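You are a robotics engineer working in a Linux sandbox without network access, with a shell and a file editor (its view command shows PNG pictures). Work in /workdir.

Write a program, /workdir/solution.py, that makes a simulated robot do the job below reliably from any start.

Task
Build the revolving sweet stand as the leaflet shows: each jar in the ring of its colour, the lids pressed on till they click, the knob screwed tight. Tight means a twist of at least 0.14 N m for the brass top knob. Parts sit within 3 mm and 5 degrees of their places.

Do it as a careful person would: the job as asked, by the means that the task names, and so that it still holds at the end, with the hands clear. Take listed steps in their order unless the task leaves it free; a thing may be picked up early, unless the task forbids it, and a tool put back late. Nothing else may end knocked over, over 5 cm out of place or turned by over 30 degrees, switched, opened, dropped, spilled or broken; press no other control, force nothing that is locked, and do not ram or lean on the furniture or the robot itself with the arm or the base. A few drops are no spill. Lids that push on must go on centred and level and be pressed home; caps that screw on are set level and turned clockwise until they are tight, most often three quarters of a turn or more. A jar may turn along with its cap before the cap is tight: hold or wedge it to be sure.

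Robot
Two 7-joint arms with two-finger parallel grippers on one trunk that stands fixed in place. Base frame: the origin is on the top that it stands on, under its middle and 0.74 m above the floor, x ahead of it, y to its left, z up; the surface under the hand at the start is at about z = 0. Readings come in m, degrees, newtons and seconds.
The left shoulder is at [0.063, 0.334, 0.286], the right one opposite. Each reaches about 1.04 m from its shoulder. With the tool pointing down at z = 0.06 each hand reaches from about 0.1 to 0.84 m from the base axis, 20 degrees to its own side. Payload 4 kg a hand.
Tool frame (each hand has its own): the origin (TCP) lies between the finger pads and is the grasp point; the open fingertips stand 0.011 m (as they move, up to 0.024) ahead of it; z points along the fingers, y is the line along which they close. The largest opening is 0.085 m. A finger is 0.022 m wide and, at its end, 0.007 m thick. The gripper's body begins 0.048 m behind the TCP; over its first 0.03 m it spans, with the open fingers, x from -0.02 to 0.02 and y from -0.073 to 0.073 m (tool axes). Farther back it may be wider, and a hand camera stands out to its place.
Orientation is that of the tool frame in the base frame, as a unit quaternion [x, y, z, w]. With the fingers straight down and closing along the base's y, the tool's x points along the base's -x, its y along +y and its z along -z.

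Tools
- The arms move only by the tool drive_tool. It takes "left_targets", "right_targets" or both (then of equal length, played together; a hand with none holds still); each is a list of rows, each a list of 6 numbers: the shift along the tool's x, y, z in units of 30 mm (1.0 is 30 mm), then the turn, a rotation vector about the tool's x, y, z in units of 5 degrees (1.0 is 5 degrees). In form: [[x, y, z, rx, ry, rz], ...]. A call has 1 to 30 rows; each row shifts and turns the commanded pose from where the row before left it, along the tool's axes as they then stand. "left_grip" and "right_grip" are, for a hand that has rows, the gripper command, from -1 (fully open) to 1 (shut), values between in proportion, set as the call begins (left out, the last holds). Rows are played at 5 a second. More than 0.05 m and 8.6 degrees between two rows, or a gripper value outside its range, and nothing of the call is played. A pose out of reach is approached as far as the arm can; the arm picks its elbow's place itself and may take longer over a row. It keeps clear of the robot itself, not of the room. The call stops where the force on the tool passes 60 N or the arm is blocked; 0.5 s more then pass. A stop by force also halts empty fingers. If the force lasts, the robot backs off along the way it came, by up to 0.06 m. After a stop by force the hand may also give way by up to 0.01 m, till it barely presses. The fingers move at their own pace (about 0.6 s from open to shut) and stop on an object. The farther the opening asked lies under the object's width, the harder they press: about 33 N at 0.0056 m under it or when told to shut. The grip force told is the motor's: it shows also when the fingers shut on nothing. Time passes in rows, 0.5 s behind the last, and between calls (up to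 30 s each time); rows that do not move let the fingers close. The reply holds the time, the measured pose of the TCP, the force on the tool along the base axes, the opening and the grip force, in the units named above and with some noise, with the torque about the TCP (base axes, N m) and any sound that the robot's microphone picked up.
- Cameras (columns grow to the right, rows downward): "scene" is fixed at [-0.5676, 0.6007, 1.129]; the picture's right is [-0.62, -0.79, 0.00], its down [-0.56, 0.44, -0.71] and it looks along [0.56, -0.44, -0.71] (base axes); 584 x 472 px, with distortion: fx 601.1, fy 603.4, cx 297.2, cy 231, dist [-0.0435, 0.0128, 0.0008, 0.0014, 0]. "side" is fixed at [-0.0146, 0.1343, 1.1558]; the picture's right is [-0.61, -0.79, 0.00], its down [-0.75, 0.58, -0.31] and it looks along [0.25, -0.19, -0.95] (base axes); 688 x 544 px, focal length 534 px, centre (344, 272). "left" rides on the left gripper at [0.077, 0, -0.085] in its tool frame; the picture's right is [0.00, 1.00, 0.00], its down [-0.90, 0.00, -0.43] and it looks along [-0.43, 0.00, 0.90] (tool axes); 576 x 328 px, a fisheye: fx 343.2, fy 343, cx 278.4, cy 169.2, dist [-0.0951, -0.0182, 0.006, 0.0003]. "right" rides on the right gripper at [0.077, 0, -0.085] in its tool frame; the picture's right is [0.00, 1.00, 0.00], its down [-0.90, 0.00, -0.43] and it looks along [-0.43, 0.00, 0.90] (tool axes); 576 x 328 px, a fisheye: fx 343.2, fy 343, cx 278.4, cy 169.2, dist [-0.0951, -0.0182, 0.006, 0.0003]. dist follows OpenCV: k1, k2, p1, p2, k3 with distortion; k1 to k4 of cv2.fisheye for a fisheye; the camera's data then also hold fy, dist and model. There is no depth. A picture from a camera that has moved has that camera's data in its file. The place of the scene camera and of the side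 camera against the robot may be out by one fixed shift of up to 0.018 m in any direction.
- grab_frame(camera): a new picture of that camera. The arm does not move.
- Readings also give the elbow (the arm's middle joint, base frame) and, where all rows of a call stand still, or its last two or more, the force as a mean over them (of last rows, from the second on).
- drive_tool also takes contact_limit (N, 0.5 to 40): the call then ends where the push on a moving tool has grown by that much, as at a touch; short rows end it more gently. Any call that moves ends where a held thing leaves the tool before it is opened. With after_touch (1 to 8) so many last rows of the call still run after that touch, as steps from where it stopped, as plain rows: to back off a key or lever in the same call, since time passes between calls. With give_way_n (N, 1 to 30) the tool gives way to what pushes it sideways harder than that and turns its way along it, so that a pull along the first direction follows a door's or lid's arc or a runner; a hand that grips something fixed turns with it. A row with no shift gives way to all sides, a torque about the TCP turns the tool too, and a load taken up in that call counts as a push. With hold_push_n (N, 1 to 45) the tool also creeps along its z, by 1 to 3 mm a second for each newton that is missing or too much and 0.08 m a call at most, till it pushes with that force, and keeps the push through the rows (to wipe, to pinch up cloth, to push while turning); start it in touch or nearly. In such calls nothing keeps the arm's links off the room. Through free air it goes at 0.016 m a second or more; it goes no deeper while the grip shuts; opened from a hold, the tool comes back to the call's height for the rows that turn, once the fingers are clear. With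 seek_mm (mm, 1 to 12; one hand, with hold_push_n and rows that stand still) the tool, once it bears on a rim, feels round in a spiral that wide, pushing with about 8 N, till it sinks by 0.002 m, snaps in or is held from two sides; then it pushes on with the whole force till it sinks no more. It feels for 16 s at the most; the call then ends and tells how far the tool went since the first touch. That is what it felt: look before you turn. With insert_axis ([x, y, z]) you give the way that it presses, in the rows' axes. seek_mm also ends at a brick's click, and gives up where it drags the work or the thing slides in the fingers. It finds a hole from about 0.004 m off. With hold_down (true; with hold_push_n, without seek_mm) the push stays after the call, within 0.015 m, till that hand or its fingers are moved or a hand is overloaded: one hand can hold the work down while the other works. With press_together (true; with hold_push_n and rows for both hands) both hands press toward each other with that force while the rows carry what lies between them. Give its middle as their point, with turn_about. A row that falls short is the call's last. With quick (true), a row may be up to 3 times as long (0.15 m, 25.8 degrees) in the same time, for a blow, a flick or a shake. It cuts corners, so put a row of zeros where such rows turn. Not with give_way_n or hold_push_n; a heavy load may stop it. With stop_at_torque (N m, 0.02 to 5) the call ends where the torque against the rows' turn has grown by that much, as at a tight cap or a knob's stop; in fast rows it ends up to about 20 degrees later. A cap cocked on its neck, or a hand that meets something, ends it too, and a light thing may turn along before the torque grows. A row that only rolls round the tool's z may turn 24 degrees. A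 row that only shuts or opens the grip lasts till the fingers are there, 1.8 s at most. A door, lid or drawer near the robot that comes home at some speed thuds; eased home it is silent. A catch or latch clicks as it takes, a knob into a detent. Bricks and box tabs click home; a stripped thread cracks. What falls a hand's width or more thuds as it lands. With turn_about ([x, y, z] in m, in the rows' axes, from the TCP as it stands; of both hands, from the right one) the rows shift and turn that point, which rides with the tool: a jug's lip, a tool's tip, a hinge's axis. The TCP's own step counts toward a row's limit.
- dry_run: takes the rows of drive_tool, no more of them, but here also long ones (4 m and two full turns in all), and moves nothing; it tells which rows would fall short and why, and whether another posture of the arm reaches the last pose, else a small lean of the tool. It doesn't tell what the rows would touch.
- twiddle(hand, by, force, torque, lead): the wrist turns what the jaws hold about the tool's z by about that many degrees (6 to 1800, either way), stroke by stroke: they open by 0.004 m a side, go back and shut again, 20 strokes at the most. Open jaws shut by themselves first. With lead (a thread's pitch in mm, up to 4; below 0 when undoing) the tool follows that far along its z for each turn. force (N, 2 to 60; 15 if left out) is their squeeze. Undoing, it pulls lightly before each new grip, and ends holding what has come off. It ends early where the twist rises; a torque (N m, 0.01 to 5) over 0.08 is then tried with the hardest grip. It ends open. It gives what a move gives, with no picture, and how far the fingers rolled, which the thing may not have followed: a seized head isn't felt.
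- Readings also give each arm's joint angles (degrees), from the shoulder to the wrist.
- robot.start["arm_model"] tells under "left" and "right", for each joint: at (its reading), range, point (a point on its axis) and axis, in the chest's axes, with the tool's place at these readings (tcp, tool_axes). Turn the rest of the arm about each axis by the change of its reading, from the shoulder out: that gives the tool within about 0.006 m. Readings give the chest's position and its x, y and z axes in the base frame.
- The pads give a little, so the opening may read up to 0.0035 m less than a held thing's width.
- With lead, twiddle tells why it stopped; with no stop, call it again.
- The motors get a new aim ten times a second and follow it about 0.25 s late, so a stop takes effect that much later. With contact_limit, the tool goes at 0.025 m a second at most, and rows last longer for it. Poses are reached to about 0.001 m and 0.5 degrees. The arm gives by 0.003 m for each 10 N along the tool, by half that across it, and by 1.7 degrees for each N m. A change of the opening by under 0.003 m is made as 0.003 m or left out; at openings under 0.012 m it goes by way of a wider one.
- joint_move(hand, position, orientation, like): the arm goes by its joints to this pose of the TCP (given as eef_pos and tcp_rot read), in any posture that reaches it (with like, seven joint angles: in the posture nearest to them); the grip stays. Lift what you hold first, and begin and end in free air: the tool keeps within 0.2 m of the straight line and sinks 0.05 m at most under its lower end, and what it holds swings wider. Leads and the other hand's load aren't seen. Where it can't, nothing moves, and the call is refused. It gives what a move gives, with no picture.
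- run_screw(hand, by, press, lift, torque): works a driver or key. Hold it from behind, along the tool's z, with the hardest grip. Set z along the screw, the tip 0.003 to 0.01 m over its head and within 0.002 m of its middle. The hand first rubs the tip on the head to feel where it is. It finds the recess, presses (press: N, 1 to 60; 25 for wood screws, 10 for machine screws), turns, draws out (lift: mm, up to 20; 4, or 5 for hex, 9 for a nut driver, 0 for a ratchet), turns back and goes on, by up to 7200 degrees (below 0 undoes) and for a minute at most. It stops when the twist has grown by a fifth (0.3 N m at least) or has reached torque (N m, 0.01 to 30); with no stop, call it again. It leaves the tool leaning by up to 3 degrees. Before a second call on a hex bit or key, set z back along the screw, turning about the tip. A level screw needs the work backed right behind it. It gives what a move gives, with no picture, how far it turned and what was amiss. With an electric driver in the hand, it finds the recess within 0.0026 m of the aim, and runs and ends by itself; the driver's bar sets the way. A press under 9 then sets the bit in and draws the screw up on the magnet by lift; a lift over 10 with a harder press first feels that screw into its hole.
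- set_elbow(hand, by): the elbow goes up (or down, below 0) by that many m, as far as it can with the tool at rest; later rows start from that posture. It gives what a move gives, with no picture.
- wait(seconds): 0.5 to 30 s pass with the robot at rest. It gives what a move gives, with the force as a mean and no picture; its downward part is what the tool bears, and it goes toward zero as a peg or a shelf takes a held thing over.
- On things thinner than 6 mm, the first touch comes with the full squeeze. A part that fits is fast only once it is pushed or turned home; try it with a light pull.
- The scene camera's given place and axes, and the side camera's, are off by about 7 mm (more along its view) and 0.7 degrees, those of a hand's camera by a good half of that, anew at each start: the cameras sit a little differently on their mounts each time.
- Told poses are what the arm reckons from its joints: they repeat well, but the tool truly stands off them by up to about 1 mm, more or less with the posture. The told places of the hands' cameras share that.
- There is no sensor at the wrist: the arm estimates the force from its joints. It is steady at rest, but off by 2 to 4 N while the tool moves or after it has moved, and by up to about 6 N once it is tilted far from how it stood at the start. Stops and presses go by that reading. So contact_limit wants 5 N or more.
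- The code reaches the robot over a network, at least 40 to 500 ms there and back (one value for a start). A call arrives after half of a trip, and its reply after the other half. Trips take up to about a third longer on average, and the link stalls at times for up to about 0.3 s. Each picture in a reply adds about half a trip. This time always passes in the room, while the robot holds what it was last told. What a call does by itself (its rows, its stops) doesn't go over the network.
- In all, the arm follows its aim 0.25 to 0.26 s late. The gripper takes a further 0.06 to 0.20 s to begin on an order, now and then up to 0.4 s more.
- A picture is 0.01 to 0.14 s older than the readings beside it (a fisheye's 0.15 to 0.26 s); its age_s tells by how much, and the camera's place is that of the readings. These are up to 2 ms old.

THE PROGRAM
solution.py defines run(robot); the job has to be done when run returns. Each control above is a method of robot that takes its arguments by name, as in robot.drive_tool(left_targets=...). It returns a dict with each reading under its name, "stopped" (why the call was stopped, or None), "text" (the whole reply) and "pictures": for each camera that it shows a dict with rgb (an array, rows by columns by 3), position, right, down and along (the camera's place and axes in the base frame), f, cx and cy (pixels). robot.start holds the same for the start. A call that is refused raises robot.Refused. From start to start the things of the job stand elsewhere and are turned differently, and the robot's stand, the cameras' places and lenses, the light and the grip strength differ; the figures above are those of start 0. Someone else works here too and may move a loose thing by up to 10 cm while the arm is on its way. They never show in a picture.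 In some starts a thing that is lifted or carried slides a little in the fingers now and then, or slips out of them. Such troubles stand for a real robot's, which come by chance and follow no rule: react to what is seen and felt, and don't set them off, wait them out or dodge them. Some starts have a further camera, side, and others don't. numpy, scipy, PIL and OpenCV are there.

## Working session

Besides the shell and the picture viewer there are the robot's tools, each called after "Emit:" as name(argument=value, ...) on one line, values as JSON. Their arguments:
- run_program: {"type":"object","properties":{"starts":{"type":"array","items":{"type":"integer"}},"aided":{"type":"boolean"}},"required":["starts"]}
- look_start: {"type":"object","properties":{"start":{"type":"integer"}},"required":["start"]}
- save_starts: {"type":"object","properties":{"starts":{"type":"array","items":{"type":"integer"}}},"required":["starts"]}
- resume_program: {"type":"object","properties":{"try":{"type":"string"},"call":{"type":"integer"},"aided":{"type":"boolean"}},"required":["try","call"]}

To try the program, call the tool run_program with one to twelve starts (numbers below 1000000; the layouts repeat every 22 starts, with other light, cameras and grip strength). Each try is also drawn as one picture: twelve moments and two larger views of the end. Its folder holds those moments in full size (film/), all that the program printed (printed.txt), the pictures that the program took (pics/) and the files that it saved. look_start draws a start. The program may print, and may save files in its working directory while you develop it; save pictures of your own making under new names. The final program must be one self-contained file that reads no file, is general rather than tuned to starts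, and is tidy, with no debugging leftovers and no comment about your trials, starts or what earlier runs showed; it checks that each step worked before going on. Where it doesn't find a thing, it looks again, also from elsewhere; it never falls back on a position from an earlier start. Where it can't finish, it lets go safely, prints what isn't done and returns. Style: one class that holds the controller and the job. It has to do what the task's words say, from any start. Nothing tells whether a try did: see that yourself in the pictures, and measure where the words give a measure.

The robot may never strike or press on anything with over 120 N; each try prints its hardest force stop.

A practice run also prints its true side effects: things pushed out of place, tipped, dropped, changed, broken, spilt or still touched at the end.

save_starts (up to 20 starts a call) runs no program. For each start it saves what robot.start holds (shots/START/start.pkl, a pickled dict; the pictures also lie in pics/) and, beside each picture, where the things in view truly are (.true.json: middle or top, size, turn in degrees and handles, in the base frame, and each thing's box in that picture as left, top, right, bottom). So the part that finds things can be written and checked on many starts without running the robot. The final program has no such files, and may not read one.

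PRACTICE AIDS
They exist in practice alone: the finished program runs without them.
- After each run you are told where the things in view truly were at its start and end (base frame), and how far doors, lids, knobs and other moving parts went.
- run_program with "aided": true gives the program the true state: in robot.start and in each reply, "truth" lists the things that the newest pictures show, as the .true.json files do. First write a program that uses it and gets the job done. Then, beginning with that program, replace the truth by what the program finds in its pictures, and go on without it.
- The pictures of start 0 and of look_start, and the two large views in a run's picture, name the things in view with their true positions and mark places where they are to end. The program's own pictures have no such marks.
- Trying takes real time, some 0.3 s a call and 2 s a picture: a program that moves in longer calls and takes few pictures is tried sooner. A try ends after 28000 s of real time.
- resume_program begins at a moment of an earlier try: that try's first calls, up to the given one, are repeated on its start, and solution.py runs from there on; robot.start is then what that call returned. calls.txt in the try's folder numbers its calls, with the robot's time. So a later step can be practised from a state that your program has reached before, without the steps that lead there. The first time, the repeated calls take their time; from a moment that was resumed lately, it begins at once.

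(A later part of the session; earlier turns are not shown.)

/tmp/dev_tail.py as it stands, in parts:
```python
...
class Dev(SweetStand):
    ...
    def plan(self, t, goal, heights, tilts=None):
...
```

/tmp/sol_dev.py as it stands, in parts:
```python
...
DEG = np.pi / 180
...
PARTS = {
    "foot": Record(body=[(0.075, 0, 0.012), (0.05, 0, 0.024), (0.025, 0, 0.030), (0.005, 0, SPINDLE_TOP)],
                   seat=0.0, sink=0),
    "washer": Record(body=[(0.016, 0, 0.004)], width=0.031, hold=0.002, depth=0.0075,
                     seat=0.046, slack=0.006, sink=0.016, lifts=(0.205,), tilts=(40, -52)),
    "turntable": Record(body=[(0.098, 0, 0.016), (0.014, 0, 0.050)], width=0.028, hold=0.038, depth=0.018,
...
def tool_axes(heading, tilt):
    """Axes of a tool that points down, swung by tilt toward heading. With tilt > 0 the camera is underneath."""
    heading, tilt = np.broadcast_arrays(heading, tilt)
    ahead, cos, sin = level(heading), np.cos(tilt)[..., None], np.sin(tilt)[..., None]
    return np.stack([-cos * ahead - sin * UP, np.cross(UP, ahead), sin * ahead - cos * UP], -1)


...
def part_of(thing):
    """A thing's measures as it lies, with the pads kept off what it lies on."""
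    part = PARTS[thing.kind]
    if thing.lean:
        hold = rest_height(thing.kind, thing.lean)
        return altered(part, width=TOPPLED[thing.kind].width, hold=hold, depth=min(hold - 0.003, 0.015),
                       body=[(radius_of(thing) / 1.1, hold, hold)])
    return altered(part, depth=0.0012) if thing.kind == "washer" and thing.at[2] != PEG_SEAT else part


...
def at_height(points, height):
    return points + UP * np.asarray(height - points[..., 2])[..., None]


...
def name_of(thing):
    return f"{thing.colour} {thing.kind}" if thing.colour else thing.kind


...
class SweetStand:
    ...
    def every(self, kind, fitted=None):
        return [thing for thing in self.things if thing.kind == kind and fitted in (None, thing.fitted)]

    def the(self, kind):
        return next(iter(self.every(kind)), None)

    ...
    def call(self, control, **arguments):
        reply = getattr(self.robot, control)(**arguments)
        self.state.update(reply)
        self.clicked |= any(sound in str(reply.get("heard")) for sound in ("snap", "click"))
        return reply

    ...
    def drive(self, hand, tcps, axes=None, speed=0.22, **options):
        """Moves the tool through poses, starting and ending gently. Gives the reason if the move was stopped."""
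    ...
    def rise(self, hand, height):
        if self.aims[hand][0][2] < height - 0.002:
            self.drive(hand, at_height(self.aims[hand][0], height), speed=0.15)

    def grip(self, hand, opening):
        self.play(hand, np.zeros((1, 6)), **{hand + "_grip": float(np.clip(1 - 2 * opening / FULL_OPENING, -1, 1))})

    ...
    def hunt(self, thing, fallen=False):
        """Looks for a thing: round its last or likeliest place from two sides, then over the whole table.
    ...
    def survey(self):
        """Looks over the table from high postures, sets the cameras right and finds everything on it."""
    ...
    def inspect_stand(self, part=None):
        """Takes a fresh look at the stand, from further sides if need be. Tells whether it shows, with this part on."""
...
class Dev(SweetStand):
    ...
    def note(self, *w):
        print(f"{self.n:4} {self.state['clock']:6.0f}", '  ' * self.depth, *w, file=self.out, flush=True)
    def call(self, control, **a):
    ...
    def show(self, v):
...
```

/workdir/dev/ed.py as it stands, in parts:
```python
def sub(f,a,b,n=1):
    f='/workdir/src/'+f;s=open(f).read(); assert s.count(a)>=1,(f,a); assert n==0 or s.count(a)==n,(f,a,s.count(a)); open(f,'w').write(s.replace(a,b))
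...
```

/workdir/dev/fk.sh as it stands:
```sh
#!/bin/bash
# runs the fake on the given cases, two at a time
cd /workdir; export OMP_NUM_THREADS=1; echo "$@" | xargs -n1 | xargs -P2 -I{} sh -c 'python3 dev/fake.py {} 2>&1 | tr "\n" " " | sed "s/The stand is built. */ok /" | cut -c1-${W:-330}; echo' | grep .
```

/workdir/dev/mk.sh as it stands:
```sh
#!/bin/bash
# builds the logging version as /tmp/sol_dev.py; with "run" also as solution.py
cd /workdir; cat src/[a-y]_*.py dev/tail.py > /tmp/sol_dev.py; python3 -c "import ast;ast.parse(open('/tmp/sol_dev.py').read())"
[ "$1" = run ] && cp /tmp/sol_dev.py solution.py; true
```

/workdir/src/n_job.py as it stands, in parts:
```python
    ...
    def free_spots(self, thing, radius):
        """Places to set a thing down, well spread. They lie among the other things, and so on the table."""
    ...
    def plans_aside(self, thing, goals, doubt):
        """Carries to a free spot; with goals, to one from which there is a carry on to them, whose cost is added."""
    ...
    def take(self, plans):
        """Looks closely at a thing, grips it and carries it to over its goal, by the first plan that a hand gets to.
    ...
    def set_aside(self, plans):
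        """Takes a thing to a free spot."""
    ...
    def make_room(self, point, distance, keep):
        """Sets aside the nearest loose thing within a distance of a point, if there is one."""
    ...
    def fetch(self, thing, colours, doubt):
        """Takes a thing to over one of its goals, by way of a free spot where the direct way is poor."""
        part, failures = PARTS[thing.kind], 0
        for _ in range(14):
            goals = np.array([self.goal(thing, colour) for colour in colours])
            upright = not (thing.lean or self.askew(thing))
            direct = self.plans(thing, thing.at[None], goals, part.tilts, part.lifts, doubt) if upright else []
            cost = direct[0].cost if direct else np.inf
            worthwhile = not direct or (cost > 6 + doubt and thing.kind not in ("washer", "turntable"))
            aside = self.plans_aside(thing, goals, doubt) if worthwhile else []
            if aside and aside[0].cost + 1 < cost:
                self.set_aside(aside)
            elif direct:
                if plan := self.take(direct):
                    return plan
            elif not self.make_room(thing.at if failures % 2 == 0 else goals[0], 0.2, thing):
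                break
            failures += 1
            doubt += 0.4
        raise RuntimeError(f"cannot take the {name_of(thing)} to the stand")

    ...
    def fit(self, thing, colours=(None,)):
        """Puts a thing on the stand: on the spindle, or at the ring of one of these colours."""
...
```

```bash
cd /workdir; awk '$1>=405 && $1<=426' /tmp/fk/14:104/trace.txt | cut -c1-230; cat dev/ed.py dev/go_drop.py
```

```text
 405    956              look_at [ 0.353 -0.387  0.02 ] 0.2700 -> [1]  (0.2s)
 406    959              transit right [-34.   9.  -0. 127. -14.  46. -76.] -> True  (0.2s)
 407    959              look_at [ 0.353 -0.387  0.02 ] 0.2700 [1] -> [1]  (0.2s)
 407    959                search lid 0.0 0
 407    959                search lid 0.0 138 [ 0.352 -0.388] s0.80 f0.70 sh1.00
 407    959              locate [2] <lid [ 0.352 -0.388  0.   ] LEAN 138 y-80 err [-0.6 -1.1  0. ]> [ 0.273  0.433 -0.467 -0.307] -> True  (0.0s)
 407    959            =hunt <lid [ 0.352 -0.388  0.   ] LEAN 138 y-80 err [-0.6 -1.1  0. ]> -> None  (1.1s)
 407    959          =put_back <left t-15 h150 r15 c0.1 to [ 0.4  -0.28  0.  ] <lid [ 0.352 -0.388  0.   ] LEAN 138 y-80 err [-0.6 -1.1  0. ]> op 0.029> -> None  (1.1s)
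 407    959        =take [48]<left t-15 h150 r0 c0.3 to [ 0.4  -0.28  0.  ] <lid [ 0.352 -0.388  0.   ] LEAN 138 y-80 err [-0.6 -1.1  0. ]> op 0.029> -> None  (1.5s)
 407    959      =set_aside [48]<left t-15 h150 r0 c0.3 to [ 0.4  -0.28  0.  ] <lid [ 0.352 -0.388  0.   ] LEAN 138 y-80 err [-0.6 -1.1  0. ]> op 0.029> -> None  (1.5s)
 407    959    =make_room [ 0.149 -0.374  0.   ] 0.2000 <brown jar [ 0.149 -0.374  0.   ] LEAN 90 y-97 err [0.1 0.5 0. ]> -> True  (2.3s)
 407    959    plans <brown jar [ 0.149 -0.374  0.   ] LEAN 90 y-97 err [0.1 0.5 0. ]> [[ 0.149 -0.374  0.   ]] [[ 0.38  0.18  0.  ] [ 0.38  0.28  0.  ] [ 0.42 -0.28  0.  ] [-58 -50 -45  32  40  45] [0.11  0.215] 1.2000 24 1.5708 
 407    959    plans <brown jar [ 0.149 -0.374  0.   ] LEAN 90 y-97 err [0.1 0.5 0. ]> [[ 0.149 -0.374  0.   ]] [[ 0.38  0.22  0.  ] [ 0.44  0.14  0.  ] [ 0.32  0.3   0.  ] [  0  15 -15  30 -30  45 -45 -58] [0.11  0.215] 1.2000 24
 407    959    make_room [ 0.241 -0.026  0.039] 0.2000 <brown jar [ 0.149 -0.374  0.   ] LEAN 90 y-97 err [0.1 0.5 0. ]>
 407    959      plans <lid [ 0.178 -0.175  0.   ] err [-1.  -0.9  0. ]> [[ 0.38  0.18  0.  ] [ 0.42 -0.28  0.  ] [ 0.38  0.28  0.  ] [] [  0  15 -15] [0.165 0.215] -> []  (0.0s)
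 407    959      plans <lid [ 0.178 -0.175  0.   ] err [-1.  -0.9  0. ]> [[ 0.178 -0.175  0.   ]] [[ 0.38  0.18  0.  ] [ 0.42 -0.28  0.  ] [ 0.38  0.28  0.  ] [-58, -45, -30, -15, 0, 15, 30, 45] [0.11  0.215] 1.0000 24 -> [48]<lef
 407    959      set_aside [48]<left t-15 h30 r30 c0.3 to [ 0.42 -0.28  0.  ] <lid [ 0.178 -0.175  0.   ] err [-1.  -0.9  0. ]> op 0.029>
 407    959        take [48]<left t-15 h30 r30 c0.3 to [ 0.42 -0.28  0.  ] <lid [ 0.178 -0.175  0.   ] err [-1.  -0.9  0. ]> op 0.029>
 408    964          transit right [  0. -10.   0.  65.   0. 100.   0.] -> True  (0.1s)
 409    969          transit left [ 68.  30.   4.  83. -18.  67.  92.] -> True  (0.1s)
 412    972            search lid 0.0 0 [ 0.178 -0.174] s0.80 f0.70 sh1.00
 412    972          locate [1] <lid [ 0.178 -0.174  0.   ] err [-0.8  0.2  0. ]> [ 0.058  0.298 -0.295 -0.055] -> True  (0.0s)
 412    972          confirm <> <lid [ 0.178 -0.174  0.   ] err [-0.8  0.2  0. ]> -> True  (0.0s)
 412    972          adjusted <left t-15 h30 r30 c0.3 to [ 0.42 -0.28  0.  ] <lid [ 0.178 -0.174  0.   ] err [-0.8  0.2  0. ]> op 0.039> -> <left t-15 h30 r15 c0.1 to [ 0.42 -0.28  0.  ] <lid [ 0.178 -0.174  0.   ] err [-0.8  0.2 
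 417    980        =take [48]<left t-15 h30 r30 c0.3 to [ 0.42 -0.28  0.  ] <lid [ 0.42 -0.28  0.11] err [-0.4 -0.4  0.1]> op 0.016> -> <left t-15 h30 r15 c0.1 to [ 0.42 -0.28  0.  ] <lid [ 0.42 -0.28  0.11] err [-0.4 -0.4  0.1]> 
 419    983        . drive_tool ['contact_limit'] contact None
 419    983        lower <left t-15 h30 r15 c0.1 to [ 0.42 -0.28  0.  ] <lid [ 0.42 -0.28  0.  ] err [-0.4 -0.4  0.1]> op 0.016> [ 0.42 -0.28  0.  ] -> 0.0001  (0.0s)
 421    986      =set_aside [48]<left t-15 h30 r30 c0.3 to [ 0.42 -0.28  0.  ] <lid [ 0.42 -0.28  0.  ] err [-0.4 -0.4  0. ]> op 0.029> -> None  (0.5s)
 421    986    =make_room [ 0.241 -0.026  0.039] 0.2000 <brown jar [ 0.149 -0.374  0.   ] LEAN 90 y-97 err [0.1 0.5 0. ]> -> True  (1.5s)
 421    986    plans <brown jar [ 0.149 -0.374  0.   ] LEAN 90 y-97 err [0.1 0.5 0. ]> [[ 0.149 -0.374  0.   ]] [[ 0.38  0.18  0.  ] [ 0.38  0.28  0.  ] [ 0.46  0.12  0.  ] [-58 -50 -45  32  40  45] [0.11  0.215] 1.6000 24 1.5708 
 421    986    plans <brown jar [ 0.149 -0.374  0.   ] LEAN 90 y-97 err [0.1 0.5 0. ]> [[ 0.149 -0.374  0.   ]] [[ 0.38  0.22  0.  ] [ 0.44  0.14  0.  ] [ 0.32  0.3   0.  ] [  0  15 -15  30 -30  45 -45 -58] [0.11  0.215] 1.6000 24
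 421    986    make_room [ 0.149 -0.374  0.   ] 0.2000 <brown jar [ 0.149 -0.374  0.   ] LEAN 90 y-97 err [0.1 0.5 0. ]>
 421    986      plans <lid [ 0.352 -0.388  0.   ] LEAN 138 y-80 err [-0.6 -1.1  0. ]> [[ 0.352 -0.388  0.   ]] [[ 0.38  0.18  0.  ] [ 0.38  0.28  0.  ] [ 0.46  0.12  0.  ] [-58 -50 -45  32  40  45] [0.11  0.215] 1.0000 24 1.5708 
 421    986      set_aside [24]<right t40 h100 r50 c1.3 to [0.46 0.12 0.  ] <lid [ 0.352 -0.388  0.   ] LEAN 138 y-80 err [-0.6 -1.1  0. ]> op 0.065>
 421    986        take [24]<right t40 h100 r50 c1.3 to [0.46 0.12 0.  ] <lid [ 0.352 -0.388  0.   ] LEAN 138 y-80 err [-0.6 -1.1  0. ]> op 0.065>
 422    991          transit left [  0. -10.   0.  65.   0. 100.   0.] -> True  (0.1s)
 423    994          transit right [-39.  27.   3. 100. -25.  86. -29.] -> True  (0.1s)
 426    997          confirm <> <lid [ 0.353 -0.387  0.   ] LEAN 138 y-80 err [-0.3 -0.3  0. ]> -> True  (0.0s)
 426    997          adjusted <right t40 h100 r50 c1.3 to [0.46 0.12 0.  ] <lid [ 0.353 -0.387  0.   ] LEAN 138 y-80 err [-0.3 -0.3  0. ]> op 0.074> -> <right t40 h100 r50 c0.5 to [0.46 0.12 0.  ] <lid [ 0.353 -0.387  0.   ] LEAN 
def sub(f,a,b,n=1):
    f='/workdir/src/'+f;s=open(f).read(); assert s.count(a)>=1,(f,a); assert n==0 or s.count(a)==n,(f,a,s.count(a)); open(f,'w').write(s.replace(a,b))
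def between(f,a,b,new):
    """replaces from the start of a up to (not including) b"""
    f='/workdir/src/'+f;s=open(f).read();assert s.count(a)==1,(f,a,s.count(a));i=s.index(a);j=s.index(b,i+1) if b else len(s);open(f,'w').write(s[:i]+new+s[j:])


def drop_build(self):
    self.survey()
    self.seen_at = [thing.at for thing in self.things]
    rng = np.random.default_rng(int(abs(self.the('foot').at[0]) * 1e4))
    lids, jars = self.every('lid'), self.every('jar')
    for thing, lean in [(self.the('sign'), 0), (self.the('sign'), 25), (self.the('knob'), 0), (self.the('knob'), 70), (lids[0], 0), (lids[1], 85), (lids[2], 85), (jars[0], 0), (jars[1], 35), (self.the('washer'), 0), (jars[2], 50)]:
        if getattr(thing, 'down', False): continue
        tilts = (0,) if not lean else (30,) if lean < 60 else (40,)
        spots = self.free_spots(thing)[:4]
        plans = self.plans(thing, thing.at[None], spots, tilts, (0.13,) if lean < 60 else (.13, .21))
        if not (plan := self.take(plans)): continue
        hand = plan.hand
        if lean:
            tcp, tool = self.aims[hand]
            self.drive(hand, [tcp] * 6, tool_axes(plan.heading + plan.turn, plan.tilt - np.linspace(0, lean, 7)[1:] * DEG))
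        self.grip(hand, .085)
        self.call('wait', seconds=2)
        self.rise(hand, .26)
        T = [u for u in self.state['truth'] if u['name'].split()[-1] == thing.kind and (thing.kind != 'jar' or u['name'].startswith(thing.colour))]
        if not T:
            self.look_at(at_height(thing.at, .01), .45)
            T = [u for u in self.state['truth'] if u['name'].split()[-1] == thing.kind and (thing.kind != 'jar' or u['name'].startswith(thing.colour))]
        T = [u for u in T if all(np.linalg.norm((o.at - u['centre'])[:2]) > .01 for o in self.besides(thing) if o.kind == thing.kind)]
        if not T: self.note('DROP lost', name_of(thing)); thing.down = True; continue
        u = min(T, key=lambda u: np.linalg.norm((u['centre'] - thing.at)[:2]))
        self.note('DROP', name_of(thing), 'lean', lean, 'from', thing.at, 'to', u['centre'], 'tilt', u['tilt'], 'yaw', u['yaw'])
        thing.at = at_height(np.array(u['centre']), 0.)
        if u['tilt'] > 5 or thing.kind == 'washer':
            thing.down = True
            views = []
            for distance in (.4, .4, .22):
                views += self.look_at(at_height(thing.at, .01), distance, views)
                self.note('PIC', name_of(thing), distance)
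Dev.build = drop_build
```

```bash
cd /workdir; python3 - <<'E'
import sys;sys.path.insert(0,'dev')
from ed import *
sub('n_job.py',"""        part, failures = PARTS[thing.kind], 0
        for _ in range(14):""","""        part = PARTS[thing.kind]
        for attempt in range(14):""")
sub('n_job.py',"""            elif not self.make_room(thing.at if failures % 2 == 0 else goals[0], 0.2, thing):
                break
            failures += 1
            doubt += 0.4""","""            elif not any(self.make_room(point, 0.2, thing) for point in np.roll([thing.at, goals[0]], attempt, 0)):
                break
            doubt += 0.4""")
E
cat > dev/go_right.py <<'E'


def right_build(self):
    self.survey()
    self.seen_at = [thing.at for thing in self.things]
    lids, jars = self.every('lid'), self.every('jar')
    for thing, lean in [(self.the('sign'), 30), (jars[1], 60), (self.the('knob'), 80), (lids[1], 88), (self.the('washer'), 0)]:
        tilts = (0,) if not lean else (30,) if lean < 50 else (40,)
        for _ in range(2):
            spots = self.free_spots(thing, .06)[:4]
            plans = self.plans(thing, thing.at[None], spots, tilts, (0.13,) if lean < 60 else (.13, .21))
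            if plan := self.take(plans): break
        else: self.note('NO DROP', name_of(thing)); continue
        hand = plan.hand
        if lean:
            tcp, tool = self.aims[hand]
            self.drive(hand, [tcp] * 6, tool_axes(plan.heading + plan.turn, plan.tilt - np.linspace(0, lean, 7)[1:] * DEG))
        else:
            self.drive(hand, at_height(self.aims[hand][0], .05))
        self.grip(hand, .085)
        self.call('wait', seconds=2)
        self.rise(hand, .26)
        self.carrying, thing.at = None, at_height(thing.at, 0.)
        self.note('DROPPED', name_of(thing))
        try:
            self.hunt(thing, fallen=True)
            self.note('LIES', self.show(thing))
            for i in range(5):
                if not thing.lean: break
                if plans := self.plans_aside(thing, [], 0.4 * i): self.set_aside(plans)
                else: self.make_room(thing.at, .2, thing)
                self.note('LIES', self.show(thing))
        except RuntimeError as e: self.note('FAILED', e)
    self.inspect_stand()
    self.fit(self.the('washer'))
Dev.build = right_build
E
dev/mk.sh; cat /tmp/sol_dev.py dev/go_right.py > /tmp/sol_right.py; SOL=/tmp/sol_right.py sed -n 1,1p /dev/null; W=500 dev/fk.sh 11:103 16:105; cp /tmp/sol_right.py solution.py
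```

```text
11:103 Stopped: cannot take the yellow jar to the stand Not done: green jar, yellow jar, brown jar, lid, lid, lid, lid    clock 880 cpu 33 worst (0.0039, 'drive', 32) asides 10 hunts 9 takes 19 looks 33 ['green sweet jar', 'yellow sweet jar', 'brown sweet jar', 'sweet jar lid', 'sweet jar lid', 'sweet jar lid', 'sweet jar lid'] ['moved sweet jar lid@121', 'slip@128', 'toppled yellow sweet jar 90', 'slip@146', 'lean90', 'moved sweet jar lid@174', 'lean0', 'toppled yellow sweet jar 90', 'slip@205'
16:105 ok clock 1038 cpu 33 worst (0.0039, 'drive', 31) asides 4 hunts 11 takes 25 looks 46 [] ['toppled sweet stand turntable 0', 'slip@49', 'slip@69', 'moved brown sweet jar@73', 'toppled sweet stand turntable 0', 'slip@90', 'slip@109', 'moved red sweet jar@153', 'slip@175', 'slip@233', 'toppled sweet jar lid 138', 'slip@305', 'lean0', 'toppled sweet jar lid 138', 'slip@345', 'lean138', 'lean0'] 
```

```bash
cd /workdir; awk '$1>=214' /tmp/fk/11:103/trace.txt | grep -v "search\|transit\|look_at\|locate\|adjusted\|confirm" | cut -c1-150,210-330 | head -50
```

```text
 214    596        =hunt <yellow jar [ 0.315 -0.297  0.   ] LEAN 90 y-115 err [-0.3 -0.1  0. ]> -> None  (0.6s)
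 214    596      =put_back <right t15 h240 r45 c0.5 to [0.315 0.071 0.039] <yellow jar [ 0.315 -0.297  0.   ] LEAN 90 y-115 err [-0.3 -0.1  0. ]> op 0
 214    596    =take [24]<right t15 h240 r45 c0.6 to [0.315 0.071 0.039] <yellow jar [ 0.315 -0.297  0.   ] LEAN 90 y-115 err [-0.3 -0.1  0. ]> op 0.0
 214    596    plans <yellow jar [ 0.315 -0.297  0.   ] LEAN 90 y-115 err [-0.3 -0.1  0. ]> [[ 0.315 -0.297  0.   ]] [[ 0.38  0.2   0.  ] [ 0.14  0.    0.215] 2.0000 24 1.5708 -> []  (0.0s)
 214    596    plans <yellow jar [ 0.315 -0.297  0.   ] LEAN 90 y-115 err [-0.3 -0.1  0. ]> [[ 0.315 -0.297  0.   ]] [[ 0.38  0.24  0.  ] [ 0.14  0.  8] [0.11  0.215] 2.0000 24 -> []  (0.0s)
 214    596    make_room [0.315 0.071 0.039] 0.2000 <yellow jar [ 0.315 -0.297  0.   ] LEAN 90 y-115 err [-0.3 -0.1  0. ]>
 214    596    =make_room [0.315 0.071 0.039] 0.2000 <yellow jar [ 0.315 -0.297  0.   ] LEAN 90 y-115 err [-0.3 -0.1  0. ]> -> False  (0.0s)
 214    596    make_room [ 0.315 -0.297  0.   ] 0.2000 <yellow jar [ 0.315 -0.297  0.   ] LEAN 90 y-115 err [-0.3 -0.1  0. ]>
 214    596      plans <lid [ 0.334 -0.333  0.   ] err [-35.4 -19.9   0. ]> [[ 0.38  0.2   0.  ] [ 0.14  0.    0.  ] [ 0.42 -0.22  0.  ] [] [  0  15 -
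 214    596      plans <lid [ 0.334 -0.333  0.   ] err [-35.4 -19.9   0. ]> [[ 0.334 -0.333  0.   ]] [[ 0.38  0.2   0.  ] [ 0.14  0.    0.  ] [ 0.42 -5] 1.0000 24 -> []  (0.0s)
 214    596      plans <brown jar [ 0.27  -0.253  0.   ] err [ 0.3 -1.3  0. ]> [[ 0.38  0.2   0.  ] [ 0.14  0.    0.  ] [ 0.42 -0.22  0.  ] [] [  0  1
 214    596      plans <brown jar [ 0.27  -0.253  0.   ] err [ 0.3 -1.3  0. ]> [[ 0.27  -0.253  0.   ]] [[ 0.38  0.2   0.  ] [ 0.14  0.    0.  ] [ 0.4.215] 1.0000 24 -> [48]<left t15 h330 r30 c0.6 to [ 0.42 -0.22  0.  ] <brown jar [ 0.27  -0.253  0.   ] err [ 0.3 -1.3  0
 214    596      set_aside [48]<left t15 h330 r30 c0.6 to [ 0.42 -0.22  0.  ] <brown jar [ 0.27  -0.253  0.   ] err [ 0.3 -1.3  0. ]> op 0.065>
 214    596        take [48]<left t15 h330 r30 c0.6 to [ 0.42 -0.22  0.  ] <brown jar [ 0.27  -0.253  0.   ] err [ 0.3 -1.3  0. ]> op 0.065>
 223    615          . drive_tool [] left the tool None
 223    615          put_back <left t15 h330 r15 c0.1 to [ 0.42 -0.22  0.  ] <brown jar [ 0.271 -0.251  0.011] err [ 20.6 -33.   11. ]> op 0.0>
 225    617            hunt <brown jar [ 0.271 -0.251  0.   ] err [ 20.6 -33.    0. ]>
 234    645            =hunt <brown jar [ 0.25  -0.219  0.   ] LEAN 90 y157 err [-0.3 -0.4  0. ]> -> None  (1.0s)
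 234    645          =put_back <left t15 h330 r15 c0.1 to [ 0.42 -0.22  0.  ] <brown jar [ 0.25  -0.219  0.   ] LEAN 90 y157 err [-0.3 -0.4  0. ]> op 
 234    645        =take [48]<left t15 h330 r30 c0.6 to [ 0.42 -0.22  0.  ] <brown jar [ 0.25  -0.219  0.   ] LEAN 90 y157 err [-0.3 -0.4  0. ]> op 0.
 234    645      =set_aside [48]<left t15 h330 r30 c0.6 to [ 0.42 -0.22  0.  ] <brown jar [ 0.25  -0.219  0.   ] LEAN 90 y157 err [-0.3 -0.4  0. ]> op
 234    645    =make_room [ 0.315 -0.297  0.   ] 0.2000 <yellow jar [ 0.315 -0.297  0.   ] LEAN 90 y-115 err [-0.3 -0.1  0. ]> -> True  (2.3s)
 234    645    plans <yellow jar [ 0.315 -0.297  0.   ] LEAN 90 y-115 err [-0.3 -0.1  0. ]> [[ 0.315 -0.297  0.   ]] [[ 0.38  0.2   0.  ] [ 0.14  0.    0.215] 2.4000 24 1.5708 -> []  (0.0s)
 234    645    plans <yellow jar [ 0.315 -0.297  0.   ] LEAN 90 y-115 err [-0.3 -0.1  0. ]> [[ 0.315 -0.297  0.   ]] [[ 0.38  0.24  0.  ] [ 0.14  0.  8] [0.11  0.215] 2.4000 24 -> []  (0.0s)
 234    645    make_room [ 0.315 -0.297  0.   ] 0.2000 <yellow jar [ 0.315 -0.297  0.   ] LEAN 90 y-115 err [-0.3 -0.1  0. ]>
 234    645      plans <lid [ 0.369 -0.315  0.   ] err [ 0.  -1.5  0. ]> [[ 0.38  0.2   0.  ] [ 0.14  0.    0.  ] [ 0.42 -0.22  0.  ] [] [  0  15 -15]
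 234    645      plans <lid [ 0.369 -0.315  0.   ] err [ 0.  -1.5  0. ]> [[ 0.369 -0.315  0.   ]] [[ 0.38  0.2   0.  ] [ 0.14  0.    0.  ] [ 0.42 -0.21.0000 24 -> [24]<right t0 h150 r15 c1.1 to [ 0.42 -0.22  0.  ] <lid [ 0.369 -0.315  0.   ] err [ 0.  -1.5  0. ]> op 0.06
 234    645      set_aside [24]<right t0 h150 r15 c1.1 to [ 0.42 -0.22  0.  ] <lid [ 0.369 -0.315  0.   ] err [ 0.  -1.5  0. ]> op 0.065>
 234    645        take [24]<right t0 h150 r15 c1.1 to [ 0.42 -0.22  0.  ] <lid [ 0.369 -0.315  0.   ] err [ 0.  -1.5  0. ]> op 0.065>
 243    661        =take [24]<right t0 h150 r15 c1.1 to [ 0.42 -0.22  0.  ] <lid [0.46 0.14 0.11] err [-1.3 -0.4 -0. ]> op 0.016> -> <right t0 h150 r4-0.4 -0. ]> op 0.016>  (0.3s)
 245    664        . drive_tool ['contact_limit'] contact None
 245    664        lower <right t0 h150 r45 c0.0 to [0.46 0.14 0.  ] <lid [0.46 0.14 0.  ] err [-1.3 -0.4  0.1]> op 0.016> [0.46 0.14 0.  ] -> 0.0001 
 247    667      =set_aside [24]<right t0 h150 r15 c1.1 to [ 0.42 -0.22  0.  ] <lid [0.46 0.14 0.  ] err [-1.3 -0.4  0. ]> op 0.029> -> None  (0.4s)
 247    667    =make_room [ 0.315 -0.297  0.   ] 0.2000 <yellow jar [ 0.315 -0.297  0.   ] LEAN 90 y-115 err [-0.3 -0.1  0. ]> -> True  (0.8s)
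 247    667    plans <yellow jar [ 0.315 -0.297  0.   ] LEAN 90 y-115 err [-0.3 -0.1  0. ]> [[ 0.315 -0.297  0.   ]] [[ 0.38  0.22  0.  ] [ 0.4  -0.26  0.215] 2.8000 24 1.5708 -> []  (0.2s)
 247    667    plans <yellow jar [ 0.315 -0.297  0.   ] LEAN 90 y-115 err [-0.3 -0.1  0. ]> [[ 0.315 -0.297  0.   ]] [[ 0.38  0.24  0.  ] [ 0.4  -0.268] [0.11  0.215] 2.8000 24 -> [24]<right t0 h-115 r25 c5.6 to [ 0.42 -0.16  0.  ] <yellow jar [ 0.315 -0.297  0.   ] LEAN
 247    667    set_aside [24]<right t0 h-115 r25 c5.6 to [ 0.42 -0.16  0.  ] <yellow jar [ 0.315 -0.297  0.   ] LEAN 90 y-115 err [-0.3 -0.1  0. ]> op
 247    667      take [24]<right t0 h-115 r25 c5.6 to [ 0.42 -0.16  0.  ] <yellow jar [ 0.315 -0.297  0.   ] LEAN 90 y-115 err [-0.3 -0.1  0. ]> op 0.
 256    684      =take [24]<right t0 h-115 r25 c5.6 to [ 0.42 -0.16  0.  ] <yellow jar [ 0.42 -0.16  0.11] LEAN 90 y-90 err [-0.  -1.3 -0. ]> op 0.052w jar [ 0.42 -0.16  0.11] LEAN 90 y-90 err [-0.  -1.3 -0. ]> op 0.052>  (0.3s)
 258    687      . drive_tool ['contact_limit'] contact None
 258    687      lower <right t0 h-115 r25 c1.2 to [ 0.42 -0.16  0.  ] <yellow jar [ 0.42 -0.16 -0.  ] LEAN 90 y-90 err [-0.  -1.3 -0. ]> op 0.052> [ 
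 260    690      hunt <yellow jar [ 0.42 -0.16  0.  ] LEAN 90 y-90 err [-0.  -1.3  0. ]>
 268    707      =hunt <yellow jar [ 0.42  -0.159  0.   ] LEAN 90 y-90 err [ 0.4 -0.5  0. ]> -> None  (0.9s)
 268    707    =set_aside [24]<right t0 h-115 r25 c5.6 to [ 0.42 -0.16  0.  ] <yellow jar [ 0.42  -0.159  0.   ] LEAN 90 y-90 err [ 0.4 -0.5  0. ]> op
 268    707    plans <yellow jar [ 0.42  -0.159  0.   ] LEAN 90 y-90 err [ 0.4 -0.5  0. ]> [[ 0.42  -0.159  0.   ]] [[ 0.38  0.22  0.  ] [ 0.4  -0.26  0.215] 3.2000 24 1.5708 -> [24]<right t40 h90 r0 c1.5 to [ 0.4  -0.26  0.  ] <yellow jar [ 0.42  -0.159  0.   ] LEAN 90 
 268    707    set_aside [24]<right t40 h90 r0 c1.5 to [ 0.4  -0.26  0.  ] <yellow jar [ 0.42  -0.159  0.   ] LEAN 90 y-90 err [ 0.4 -0.5  0. ]> op 0.
 268    707      take [24]<right t40 h90 r0 c1.5 to [ 0.4  -0.26  0.  ] <yellow jar [ 0.42  -0.159  0.   ] LEAN 90 y-90 err [ 0.4 -0.5  0. ]> op 0.065
 277    722      =take [24]<right t40 h90 r0 c1.5 to [ 0.4  -0.26  0.  ] <yellow jar [ 0.4   -0.26   0.104] LEAN 90 y-90 err [ 0.   1.8 -0.7]> op 0.05 jar [ 0.4   -0.26   0.104] LEAN 90 y-90 err [ 0.   1.8 -0.7]> op 0.052>  (0.3s)
 279    726      . drive_tool ['contact_limit'] contact None
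 279    726      lower <right t40 h90 r0 c0.5 to [ 0.4  -0.26  0.  ] <yellow jar [ 0.4   -0.26  -0.001] LEAN 90 y-90 err [ 0.   1.8 -0.7]> op 0.052> [
```

Emit:
run_program(starts=[3,6,16,17,19,20], aided=true)

```text
start 3: the program ran to its end; ended at 525 s after 215 calls; force stops 0; side effects: none; picture: runs/014_start3/film.png
truly, at the start (base frame, m): sweet stand foot middle [0.186, -0.14, 0.091], turned -116.0 degrees; brass thrust washer middle [0.121, 0.235, 0.02], turned -90.0 degrees; sweet stand turntable middle [0.276, 0.086, 0.025], turned -91.0 degrees; red sweet jar middle [0.412, -0.363, 0.041], turned -29.0 degrees; green sweet jar middle [0.361, -0.235, 0.041], turned 137.0 degrees; yellow sweet jar middle [0.389, -0.12, 0.041], turned -36.0 degrees; brown sweet jar middle [0.27, -0.448, 0.041], turned 84.0 degrees; sweet stand sign middle [0.118, 0.012, 0.043], turned 120.0 degrees; sweet jar lid middle [0.231, -0.55, 0.014], turned 50.0 degrees; sweet jar lid middle [0.278, -0.331, 0.014], turned -128.0 degrees; sweet jar lid middle [0.35, -0.547, 0.014], turned -12.0 degrees; sweet jar lid middle [0.138, -0.441, 0.014], turned 40.0 degrees; brass top knob middle [0.196, 0.336, 0.011], turned 101.0 degrees; sweet stand leaflet middle [0.585, -0.175, 0.133], turned -90.0 degrees
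truly, at the end (base frame, m): sweet stand foot middle [0.116, -0.086, 0.091], turned -115.0 degrees; brass thrust washer middle [0.117, -0.086, 0.032], turned -87.0 degrees; sweet stand turntable middle [0.276, 0.086, 0.025], turned -91.0 degrees; red sweet jar middle [0.412, -0.363, 0.041], turned -29.0 degrees; green sweet jar middle [0.176, -0.342, 0.041], turned 154.0 degrees; yellow sweet jar middle [0.389, -0.12, 0.041], turned -36.0 degrees; brown sweet jar middle [0.27, -0.448, 0.041], turned 84.0 degrees; sweet stand sign middle [0.118, 0.012, 0.043], turned 120.0 degrees; sweet jar lid middle [0.231, -0.55, 0.014], turned 50.0 degrees; sweet jar lid middle [0.278, -0.331, 0.014], turned -128.0 degrees; sweet jar lid middle [0.35, -0.547, 0.014], turned -12.0 degrees; sweet jar lid middle [0.167, -0.489, 0.014], turned 33.0 degrees; brass top knob middle [0.18, 0.355, 0.011], turned 86.0 degrees
Not done: turntable, sign, red jar, green jar, yellow jar, brown jar, knob, lid, lid, lid, lid

start 6: the program ran to its end; ended at 625 s after 272 calls; force stops 0; side effects: none; picture: runs/014_start6/film.png
truly, at the start (base frame, m): sweet stand foot middle [0.307, -0.195, 0.091], turned -89.0 degrees; brass thrust washer middle [0.148, 0.212, 0.02], turned -76.0 degrees; sweet stand turntable middle [0.277, 0.013, 0.025], turned -101.0 degrees; red sweet jar middle [0.152, -0.233, 0.041], turned -174.0 degrees; green sweet jar middle [0.306, -0.631, 0.041], turned -107.0 degrees; yellow sweet jar middle [0.458, -0.234, 0.041], turned 138.0 degrees; brown sweet jar middle [0.461, -0.352, 0.041], turned 99.0 degrees; sweet stand sign middle [0.306, 0.283, 0.053], turned 87.0 degrees; sweet jar lid middle [0.076, -0.578, 0.014], turned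 33.0 degrees; sweet jar lid middle [0.232, -0.409, 0.014], turned 121.0 degrees; sweet jar lid middle [0.218, -0.521, 0.014], turned -93.0 degrees; sweet jar lid middle [0.572, -0.418, 0.014], turned 62.0 degrees; brass top knob middle [0.475, 0.176, 0.011], turned 139.0 degrees; sweet stand leaflet middle [0.638, -0.134, 0.133], turned -91.0 degrees
truly, at the end (base frame, m): 
Not done: turntable, sign, red jar, green jar, yellow jar, brown jar, knob, lid, lid, lid, lid

start 16: the program ran to its end; ended at 638 s after 304 calls; force stops 0; side effects: pb sign was dropped, not set down; pb knob was dropped, not set down; pb jar green was dropped, not set down; picture: runs/014_start16/film.png
truly, at the start (base frame, m): sweet stand foot middle [0.283, 0.122, 0.091], turned -91.0 degrees; brass thrust washer middle [0.251, 0.481, 0.02], turned -91.0 degrees; sweet stand turntable middle [0.402, 0.319, 0.025], turned -90.0 degrees; red sweet jar middle [0.111, 0.07, 0.041], turned 117.0 degrees; green sweet jar middle [0.222, -0.138, 0.041], turned -119.0 degrees; yellow sweet jar middle [0.443, 0.155, 0.041], turned 80.0 degrees; brown sweet jar middle [0.443, 0.013, 0.041], turned -89.0 degrees; sweet stand sign middle [0.407, 0.583, 0.043], turned -7.0 degrees; sweet jar lid middle [0.393, -0.128, 0.014], turned -55.0 degrees; sweet jar lid middle [0.063, -0.178, 0.014], turned -15.0 degrees; sweet jar lid middle [0.336, -0.031, 0.014], turned 72.0 degrees; sweet jar lid middle [0.48, -0.273, 0.014], turned -18.0 degrees; brass top knob middle [0.252, 0.296, 0.011], turned -14.0 degrees; sweet stand leaflet middle [0.621, 0.051, 0.133], turned -92.0 degrees; peg board middle [0.326, 0.479, 0.023], turned -91.0 degrees
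truly, at the end (base frame, m): sweet stand foot middle [0.283, 0.122, 0.091], turned -91.0 degrees; brass thrust washer middle [0.283, 0.122, 0.032], turned -161.0 degrees; sweet stand turntable middle [0.402, 0.319, 0.025], turned -90.0 degrees; red sweet jar middle [0.46, -0.161, 0.041], turned 56.0 degrees; green sweet jar middle [0.28, -0.284, 0.041], turned -143.0 degrees; yellow sweet jar middle [0.443, 0.155, 0.041], turned 80.0 degrees; brown sweet jar middle [0.443, 0.013, 0.041], turned -89.0 degrees; sweet stand sign middle [0.465, -0.074, 0.043], turned -120.0 degrees; sweet jar lid middle [0.393, -0.128, 0.014], turned -55.0 degrees; sweet jar lid middle [0.16, -0.019, 0.014], turned -8.0 degrees; sweet jar lid middle [0.336, -0.031, 0.014], turned 72.0 degrees; sweet jar lid middle [0.48, -0.273, 0.014], turned -18.0 degrees; brass top knob middle [0.069, 0.009, 0.014], turned -144.0 degrees
Not done: turntable, sign, red jar, green jar, yellow jar, brown jar, knob, lid, lid, lid, lid

start 17: the program ran to its end; ended at 703 s after 330 calls; force stops 0; side effects: pb sign on the floor; pb jar green was dropped, not set down; pb sign was dropped, not set down; pb knob was dropped, not set down; picture: runs/014_start17/film.png
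truly, at the start (base frame, m): sweet stand foot middle [0.311, -0.008, 0.091], turned -88.0 degrees; brass thrust washer middle [0.235, 0.39, 0.02], turned -90.0 degrees; sweet stand turntable middle [0.273, 0.239, 0.025], turned -88.0 degrees; red sweet jar middle [0.488, -0.335, 0.041], turned -85.0 degrees; green sweet jar middle [0.465, -0.059, 0.041], turned 72.0 degrees; yellow sweet jar middle [0.448, 0.131, 0.041], turned 30.0 degrees; brown sweet jar middle [0.138, -0.184, 0.041], turned -136.0 degrees; sweet stand sign middle [0.334, 0.494, 0.043], turned -91.0 degrees; sweet jar lid middle [0.136, 0.035, 0.014], turned 114.0 degrees; sweet jar lid middle [0.328, -0.277, 0.014], turned -81.0 degrees; sweet jar lid middle [0.296, -0.426, 0.014], turned 70.0 degrees; sweet jar lid middle [0.436, -0.169, 0.014], turned -170.0 degrees; brass top knob middle [0.516, 0.369, 0.011], turned -151.0 degrees; sweet stand leaflet middle [0.623, 0.026, 0.133], turned -93.0 degrees
truly, at the end (base frame, m): sweet stand foot middle [0.311, -0.008, 0.091], turned -88.0 degrees; brass thrust washer middle [0.311, -0.008, 0.032], turned -164.0 degrees; sweet stand turntable middle [0.273, 0.239, 0.025], turned -88.0 degrees; red sweet jar middle [0.488, -0.335, 0.041], turned -85.0 degrees; green sweet jar middle [0.42, -0.263, 0.041], turned 71.0 degrees; yellow sweet jar middle [0.448, 0.131, 0.041], turned 30.0 degrees; brown sweet jar middle [0.138, -0.184, 0.041], turned -136.0 degrees; sweet jar lid middle [0.136, 0.035, 0.014], turned 114.0 degrees; sweet jar lid middle [0.328, -0.277, 0.014], turned -81.0 degrees; sweet jar lid middle [0.296, -0.426, 0.014], turned 70.0 degrees; sweet jar lid middle [0.436, -0.169, 0.014], turned -170.0 degrees; brass top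 knob middle [0.584, 0.325, 0.014], turned 156.0 degrees
Not done: turntable, sign, red jar, green jar, yellow jar, brown jar, knob, lid, lid, lid, lid

start 19: the program ran to its end; ended at 827 s after 295 calls; force stops 0; side effects: none; picture: runs/014_start19/film.png
truly, at the start (base frame, m): sweet stand foot middle [0.248, -0.144, 0.091], turned -16.0 degrees; brass thrust washer middle [0.256, 0.261, 0.02], turned -93.0 degrees; sweet stand turntable middle [0.2, 0.083, 0.025], turned -101.0 degrees; red sweet jar middle [0.411, -0.136, 0.041], turned -11.0 degrees; green sweet jar middle [0.227, -0.324, 0.041], turned -159.0 degrees; yellow sweet jar middle [0.557, -0.414, 0.041], turned 10.0 degrees; brown sweet jar middle [0.334, -0.339, 0.041], turned 39.0 degrees; sweet stand sign middle [0.53, 0.154, 0.043], turned 137.0 degrees; sweet jar lid middle [0.406, -0.236, 0.014], turned 148.0 degrees; sweet jar lid middle [0.103, -0.215, 0.014], turned 35.0 degrees; sweet jar lid middle [0.191, -0.448, 0.014], turned 79.0 degrees; sweet jar lid middle [0.426, -0.449, 0.014], turned 79.0 degrees; brass top knob middle [0.288, 0.352, 0.011], turned 170.0 degrees; sweet stand leaflet middle [0.604, -0.145, 0.133], turned -96.0 degrees; peg board middle [0.331, 0.257, 0.023], turned -93.0 degrees
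truly, at the end (base frame, m): sweet stand foot middle [0.248, -0.144, 0.091], turned -16.0 degrees; brass thrust washer middle [0.248, -0.144, 0.032], turned -156.0 degrees; sweet stand turntable middle [0.2, 0.083, 0.025], turned -101.0 degrees; red sweet jar middle [0.411, -0.136, 0.041], turned -11.0 degrees; green sweet jar middle [0.522, 0.256, 0.041], turned -92.0 degrees; yellow sweet jar middle [0.557, -0.414, 0.041], turned 10.0 degrees; brown sweet jar middle [0.334, -0.339, 0.041], turned 39.0 degrees; sweet stand sign middle [0.718, 0.32, 0.025], turned 118.0 degrees; sweet jar lid middle [0.406, -0.236, 0.014], turned 148.0 degrees; sweet jar lid middle [0.433, 0.108, 0.014], turned 22.0 degrees; sweet jar lid middle [0.191, -0.448, 0.014], turned 79.0 degrees; sweet jar lid middle [0.426, -0.449, 0.014], turned 79.0 degrees; brass top knob middle [0.382, 0.195, 0.011], turned -177.0 degrees
Not done: turntable, sign, red jar, green jar, yellow jar, brown jar, knob, lid, lid, lid, lid

start 20: the program ran to its end; ended at 719 s after 307 calls; force stops 0; side effects: pb sign was dropped, not set down; pb jar green was dropped, not set down; pb knob was dropped, not set down; picture: runs/014_start20/film.png
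truly, at the start (base frame, m): sweet stand foot middle [0.357, 0.101, 0.091], turned -124.0 degrees; brass thrust washer middle [0.126, 0.495, 0.02], turned -69.0 degrees; sweet stand turntable middle [0.29, 0.324, 0.025], turned -90.0 degrees; red sweet jar middle [0.046, -0.143, 0.041], turned 178.0 degrees; green sweet jar middle [0.122, -0.079, 0.041], turned -177.0 degrees; yellow sweet jar middle [0.388, -0.072, 0.041], turned 47.0 degrees; brown sweet jar middle [0.218, -0.06, 0.041], turned 149.0 degrees; sweet stand sign middle [0.458, 0.279, 0.043], turned 57.0 degrees; sweet jar lid middle [0.406, -0.323, 0.014], turned 74.0 degrees; sweet jar lid middle [0.206, 0.106, 0.014], turned 74.0 degrees; sweet jar lid middle [0.167, -0.173, 0.014], turned -62.0 degrees; sweet jar lid middle [0.324, -0.169, 0.014], turned 177.0 degrees; brass top knob middle [0.365, 0.539, 0.011], turned 0.0 degrees; sweet stand leaflet middle [0.612, 0.109, 0.133], turned -91.0 degrees; peg board middle [0.196, 0.522, 0.023], turned -69.0 degrees
truly, at the end (base frame, m): sweet stand foot middle [0.357, 0.101, 0.091], turned -124.0 degrees; brass thrust washer middle [0.357, 0.101, 0.032], turned -94.0 degrees; sweet stand turntable middle [0.29, 0.324, 0.025], turned -90.0 degrees; red sweet jar middle [0.046, -0.143, 0.041], turned 178.0 degrees; green sweet jar middle [0.419, -0.215, 0.041], turned 86.0 degrees; yellow sweet jar middle [0.399, -0.1, 0.041], turned 47.0 degrees; brown sweet jar middle [0.218, -0.06, 0.041], turned 149.0 degrees; sweet stand sign middle [0.522, -0.138, 0.025], turned -63.0 degrees; sweet jar lid middle [0.406, -0.323, 0.014], turned 74.0 degrees; sweet jar lid middle [0.206, 0.106, 0.014], turned 74.0 degrees; sweet jar lid middle [0.167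, -0.173, 0.014], turned -62.0 degrees; sweet jar lid middle [0.018, -0.086, 0.014], turned -72.0 degrees; brass top knob middle [0.441, 0.396, 0.011], turned -97.0 degrees
Not done: turntable, sign, red jar, green jar, yellow jar, brown jar, knob, lid, lid, lid, lid
```

```bash
cd /workdir; for s in 3 6 16 17 19 20; do echo == $s; grep -h "DROP\|LIES\|FAILED\|Traceback\|REFUSED" runs/014_start$s/trace.txt | cut -c1-130; done
```

```text
== 3
  45    118  NO DROP sign
  58    146  DROPPED green jar
  66    167  LIES <green jar [ 0.354 -0.255  0.   ] LEAN 90 y221 err [ 2.4  2.1 14. ] TILT 90>
  85    207  LIES <green jar [ 0.387 -0.233  0.   ] LEAN 90 y195 err [ 6.2  2.5 14. ] TILT 90>
 109    269  LIES <green jar [ 0.175 -0.342  0.   ] err [-0.9 -0.1  0. ]>
 143    357  NO DROP knob
 157    390  DROPPED lid
 163    401  LIES <lid [ 0.167 -0.489  0.   ] err [-0.1  0.4  0. ]>
 196    479  NO DROP washer
== 6
  51    113  DROPPED sign
  64    135  LIES <sign [ 0.672 -0.431  0.   ] LEAN 90 y197 err [-27.4  -9.4  17.5] TILT 90>
  84    170  LIES <sign [ 0.438 -0.502  0.   ] err [-0.1 -0.7 -0.5]>
  98    201  DROPPED green jar
 105    215  LIES <green jar [0.432 0.086 0.   ] LEAN 90 y136 err [ 6.  -5.1 14. ] TILT 90>
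 127    262  LIES <green jar [0.437 0.082 0.   ] err [-0.7 -0.1  0. ]>
 159    320  NO DROP knob
 173    356  DROPPED lid
 216    494  FAILED cannot find the lid
 230    534  DROPPED washer
 236    543  LIES <washer [ 0.34 -0.6   0.  ] >
== 16
  35     88  DROPPED sign
  44    106  LIES <sign [ 0.155 -0.462  0.   ] LEAN 180 y0 >
  68    156  LIES <sign [ 0.324 -0.219  0.   ] LEAN 90 y45 err [19.7 20.7 17.5] TILT 90>
  89    202  LIES <sign [ 0.465 -0.074  0.   ] err [ 0.4 -0.1 -0.5]>
 103    232  DROPPED green jar
 110    248  LIES <green jar [ 0.2   -0.118  0.   ] LEAN 90 y235 err [ 3.9  6.3 14. ] TILT 90>
 131    287  LIES <green jar [ 0.219 -0.099  0.   ] LEAN 90 y269 err [ 1.1  7.1 14. ] TILT 90>
 150    323  LIES <green jar [ 0.262 -0.075  0.   ] LEAN 90 y268 err [ 1.2  6.  14. ] TILT 90>
 174    375  LIES <green jar [ 0.28  -0.284  0.   ] err [-0.4 -0.3  0. ]>
 187    402  DROPPED knob
 193    411  LIES <knob [0.068 0.012 0.   ] LEAN 113 y24 err [-0.5  2.6 -3. ] TILT 90>
 206    441  LIES <knob [0.068 0.012 0.   ] LEAN 113 y24 err [-0.5  2.6 -3. ] TILT 90>
 220    472  LIES <knob [0.068 0.012 0.   ] LEAN 113 y24 err [-0.5  2.6 -3. ] TILT 90>
 233    494  LIES <knob [0.068 0.012 0.   ] LEAN 113 y24 err [-0.5  2.6 -3. ] TILT 90>
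 246    514  LIES <knob [0.068 0.012 0.   ] LEAN 113 y24 err [-0.5  2.6 -3. ] TILT 90>
 259    537  LIES <knob [0.068 0.012 0.   ] LEAN 113 y24 err [-0.5  2.6 -3. ] TILT 90>
 282    586  NO DROP lid
 282    586  NO DROP washer
== 17
  38     88  DROPPED sign
  83    194  FAILED cannot find the sign
 112    256  DROPPED green jar
 122    280  LIES <green jar [ 0.212 -0.337  0.   ] LEAN 90 y229 >
 144    325  LIES <green jar [ 0.262 -0.198  0.   ] LEAN 90 y315 >
 163    358  LIES <green jar [ 0.421 -0.263  0.   ] >
 198    432  DROPPED knob
 206    452  LIES <knob [0.598 0.33  0.   ] LEAN 145 y-3 >
 223    486  LIES <knob [0.599 0.328 0.   ] LEAN 113 y333 >
 238    513  LIES <knob [0.587 0.327 0.   ] LEAN 113 y330 >
 253    539  LIES <knob [0.585 0.325 0.   ] LEAN 113 y331 >
 269    570  LIES <knob [0.585 0.323 0.   ] LEAN 113 y335 >
 285    607  LIES <knob [0.582 0.321 0.   ] LEAN 113 y329 >
 308    650  NO DROP lid
 308    650  NO DROP washer
== 19
  37    106  DROPPED sign
  54    153  LIES <sign [0.691 0.305 0.   ] LEAN 90 y208 err [-26.6 -14.6  17.5] TILT 90>
  54    153  LIES <sign [0.691 0.305 0.   ] LEAN 90 y208 err [-26.6 -14.6  17.5] TILT 90>
  54    153  LIES <sign [0.691 0.305 0.   ] LEAN 90 y208 err [-26.6 -14.6  17.5] TILT 90>
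  54    153  LIES <sign [0.691 0.305 0.   ] LEAN 90 y208 err [-26.6 -14.6  17.5] TILT 90>
  54    153  LIES <sign [0.691 0.305 0.   ] LEAN 90 y208 err [-26.6 -14.6  17.5] TILT 90>
  54    153  LIES <sign [0.691 0.305 0.   ] LEAN 90 y208 err [-26.6 -14.6  17.5] TILT 90>
  69    195  DROPPED green jar
  80    231  LIES <green jar [0.564 0.179 0.   ] LEAN 90 y272 err [-0.1  7.1 14. ] TILT 90>
  99    268  LIES <green jar [0.538 0.28  0.   ] LEAN 90 y285 err [-1.7  8.6 14. ] TILT 90>
 119    314  LIES <green jar [0.522 0.255 0.   ] err [-0.3 -0.5  0. ]>
 133    355  DROPPED knob
 143    379  LIES <knob [0.382 0.195 0.   ] err [ 0.1 -0.1  0. ]>
 157    413  DROPPED lid
 196    559  LIES <lid [0.537 0.271 0.   ] LEAN 138 y62 err [28.3 64.   0. ] TILT 137>
 208    592  LIES <lid [0.514 0.203 0.   ] LEAN 138 y120 err [ 4.6 -3.8  0. ] TILT 137>
 229    653  LIES <lid [0.443 0.103 0.   ] LEAN 138 y121 err [ 6.5 -3.8  0. ] TILT 137>
 251    714  LIES <lid [0.433 0.109 0.   ] err [0.1 0.8 0. ]>
 266    754  DROPPED washer
 273    768  LIES <washer [0.401 0.    0.   ] err [0.8 0.4 0. ]>
== 20
  35     83  DROPPED sign
  43    103  LIES <sign [ 0.548 -0.125  0.   ] LEAN 90 y27 err [26.3 12.7 17.5] TILT 90>
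  57    131  LIES <sign [ 0.548 -0.125  0.   ] LEAN 90 y27 err [26.3 12.7 17.5] TILT 90>
  70    158  LIES <sign [ 0.548 -0.125  0.   ] LEAN 90 y27 err [26.3 12.7 17.5] TILT 90>
  83    180  LIES <sign [ 0.548 -0.125  0.   ] LEAN 90 y27 err [26.3 12.7 17.5] TILT 90>
  97    209  LIES <sign [ 0.548 -0.125  0.   ] LEAN 90 y27 err [26.3 12.7 17.5] TILT 90>
 110    234  LIES <sign [ 0.548 -0.125  0.   ] LEAN 90 y27 err [26.3 12.7 17.5] TILT 90>
 124    264  DROPPED green jar
 131    280  LIES <green jar [ 0.403 -0.195  0.   ] LEAN 90 y114 err [ 3.5 -7.1 14. ] TILT 90>
 152    328  LIES <green jar [ 0.422 -0.216  0.   ] err [ 2.5 -1.   0. ]>
 166    354  DROPPED knob
 172    367  LIES <knob [0.388 0.459 0.   ] LEAN 180 y0 err [0.4 0.5 0. ] TILT 180>
 193    411  LIES <knob [0.436 0.257 0.   ] LEAN 113 y263 err [ 1.3  2.8 -3. ] TILT 90>
 214    456  LIES <knob [0.441 0.395 0.   ] err [ 0.  -0.6  0. ]>
 228    483  DROPPED lid
 284    664  FAILED cannot find the lid
 284    664  NO DROP washer
```

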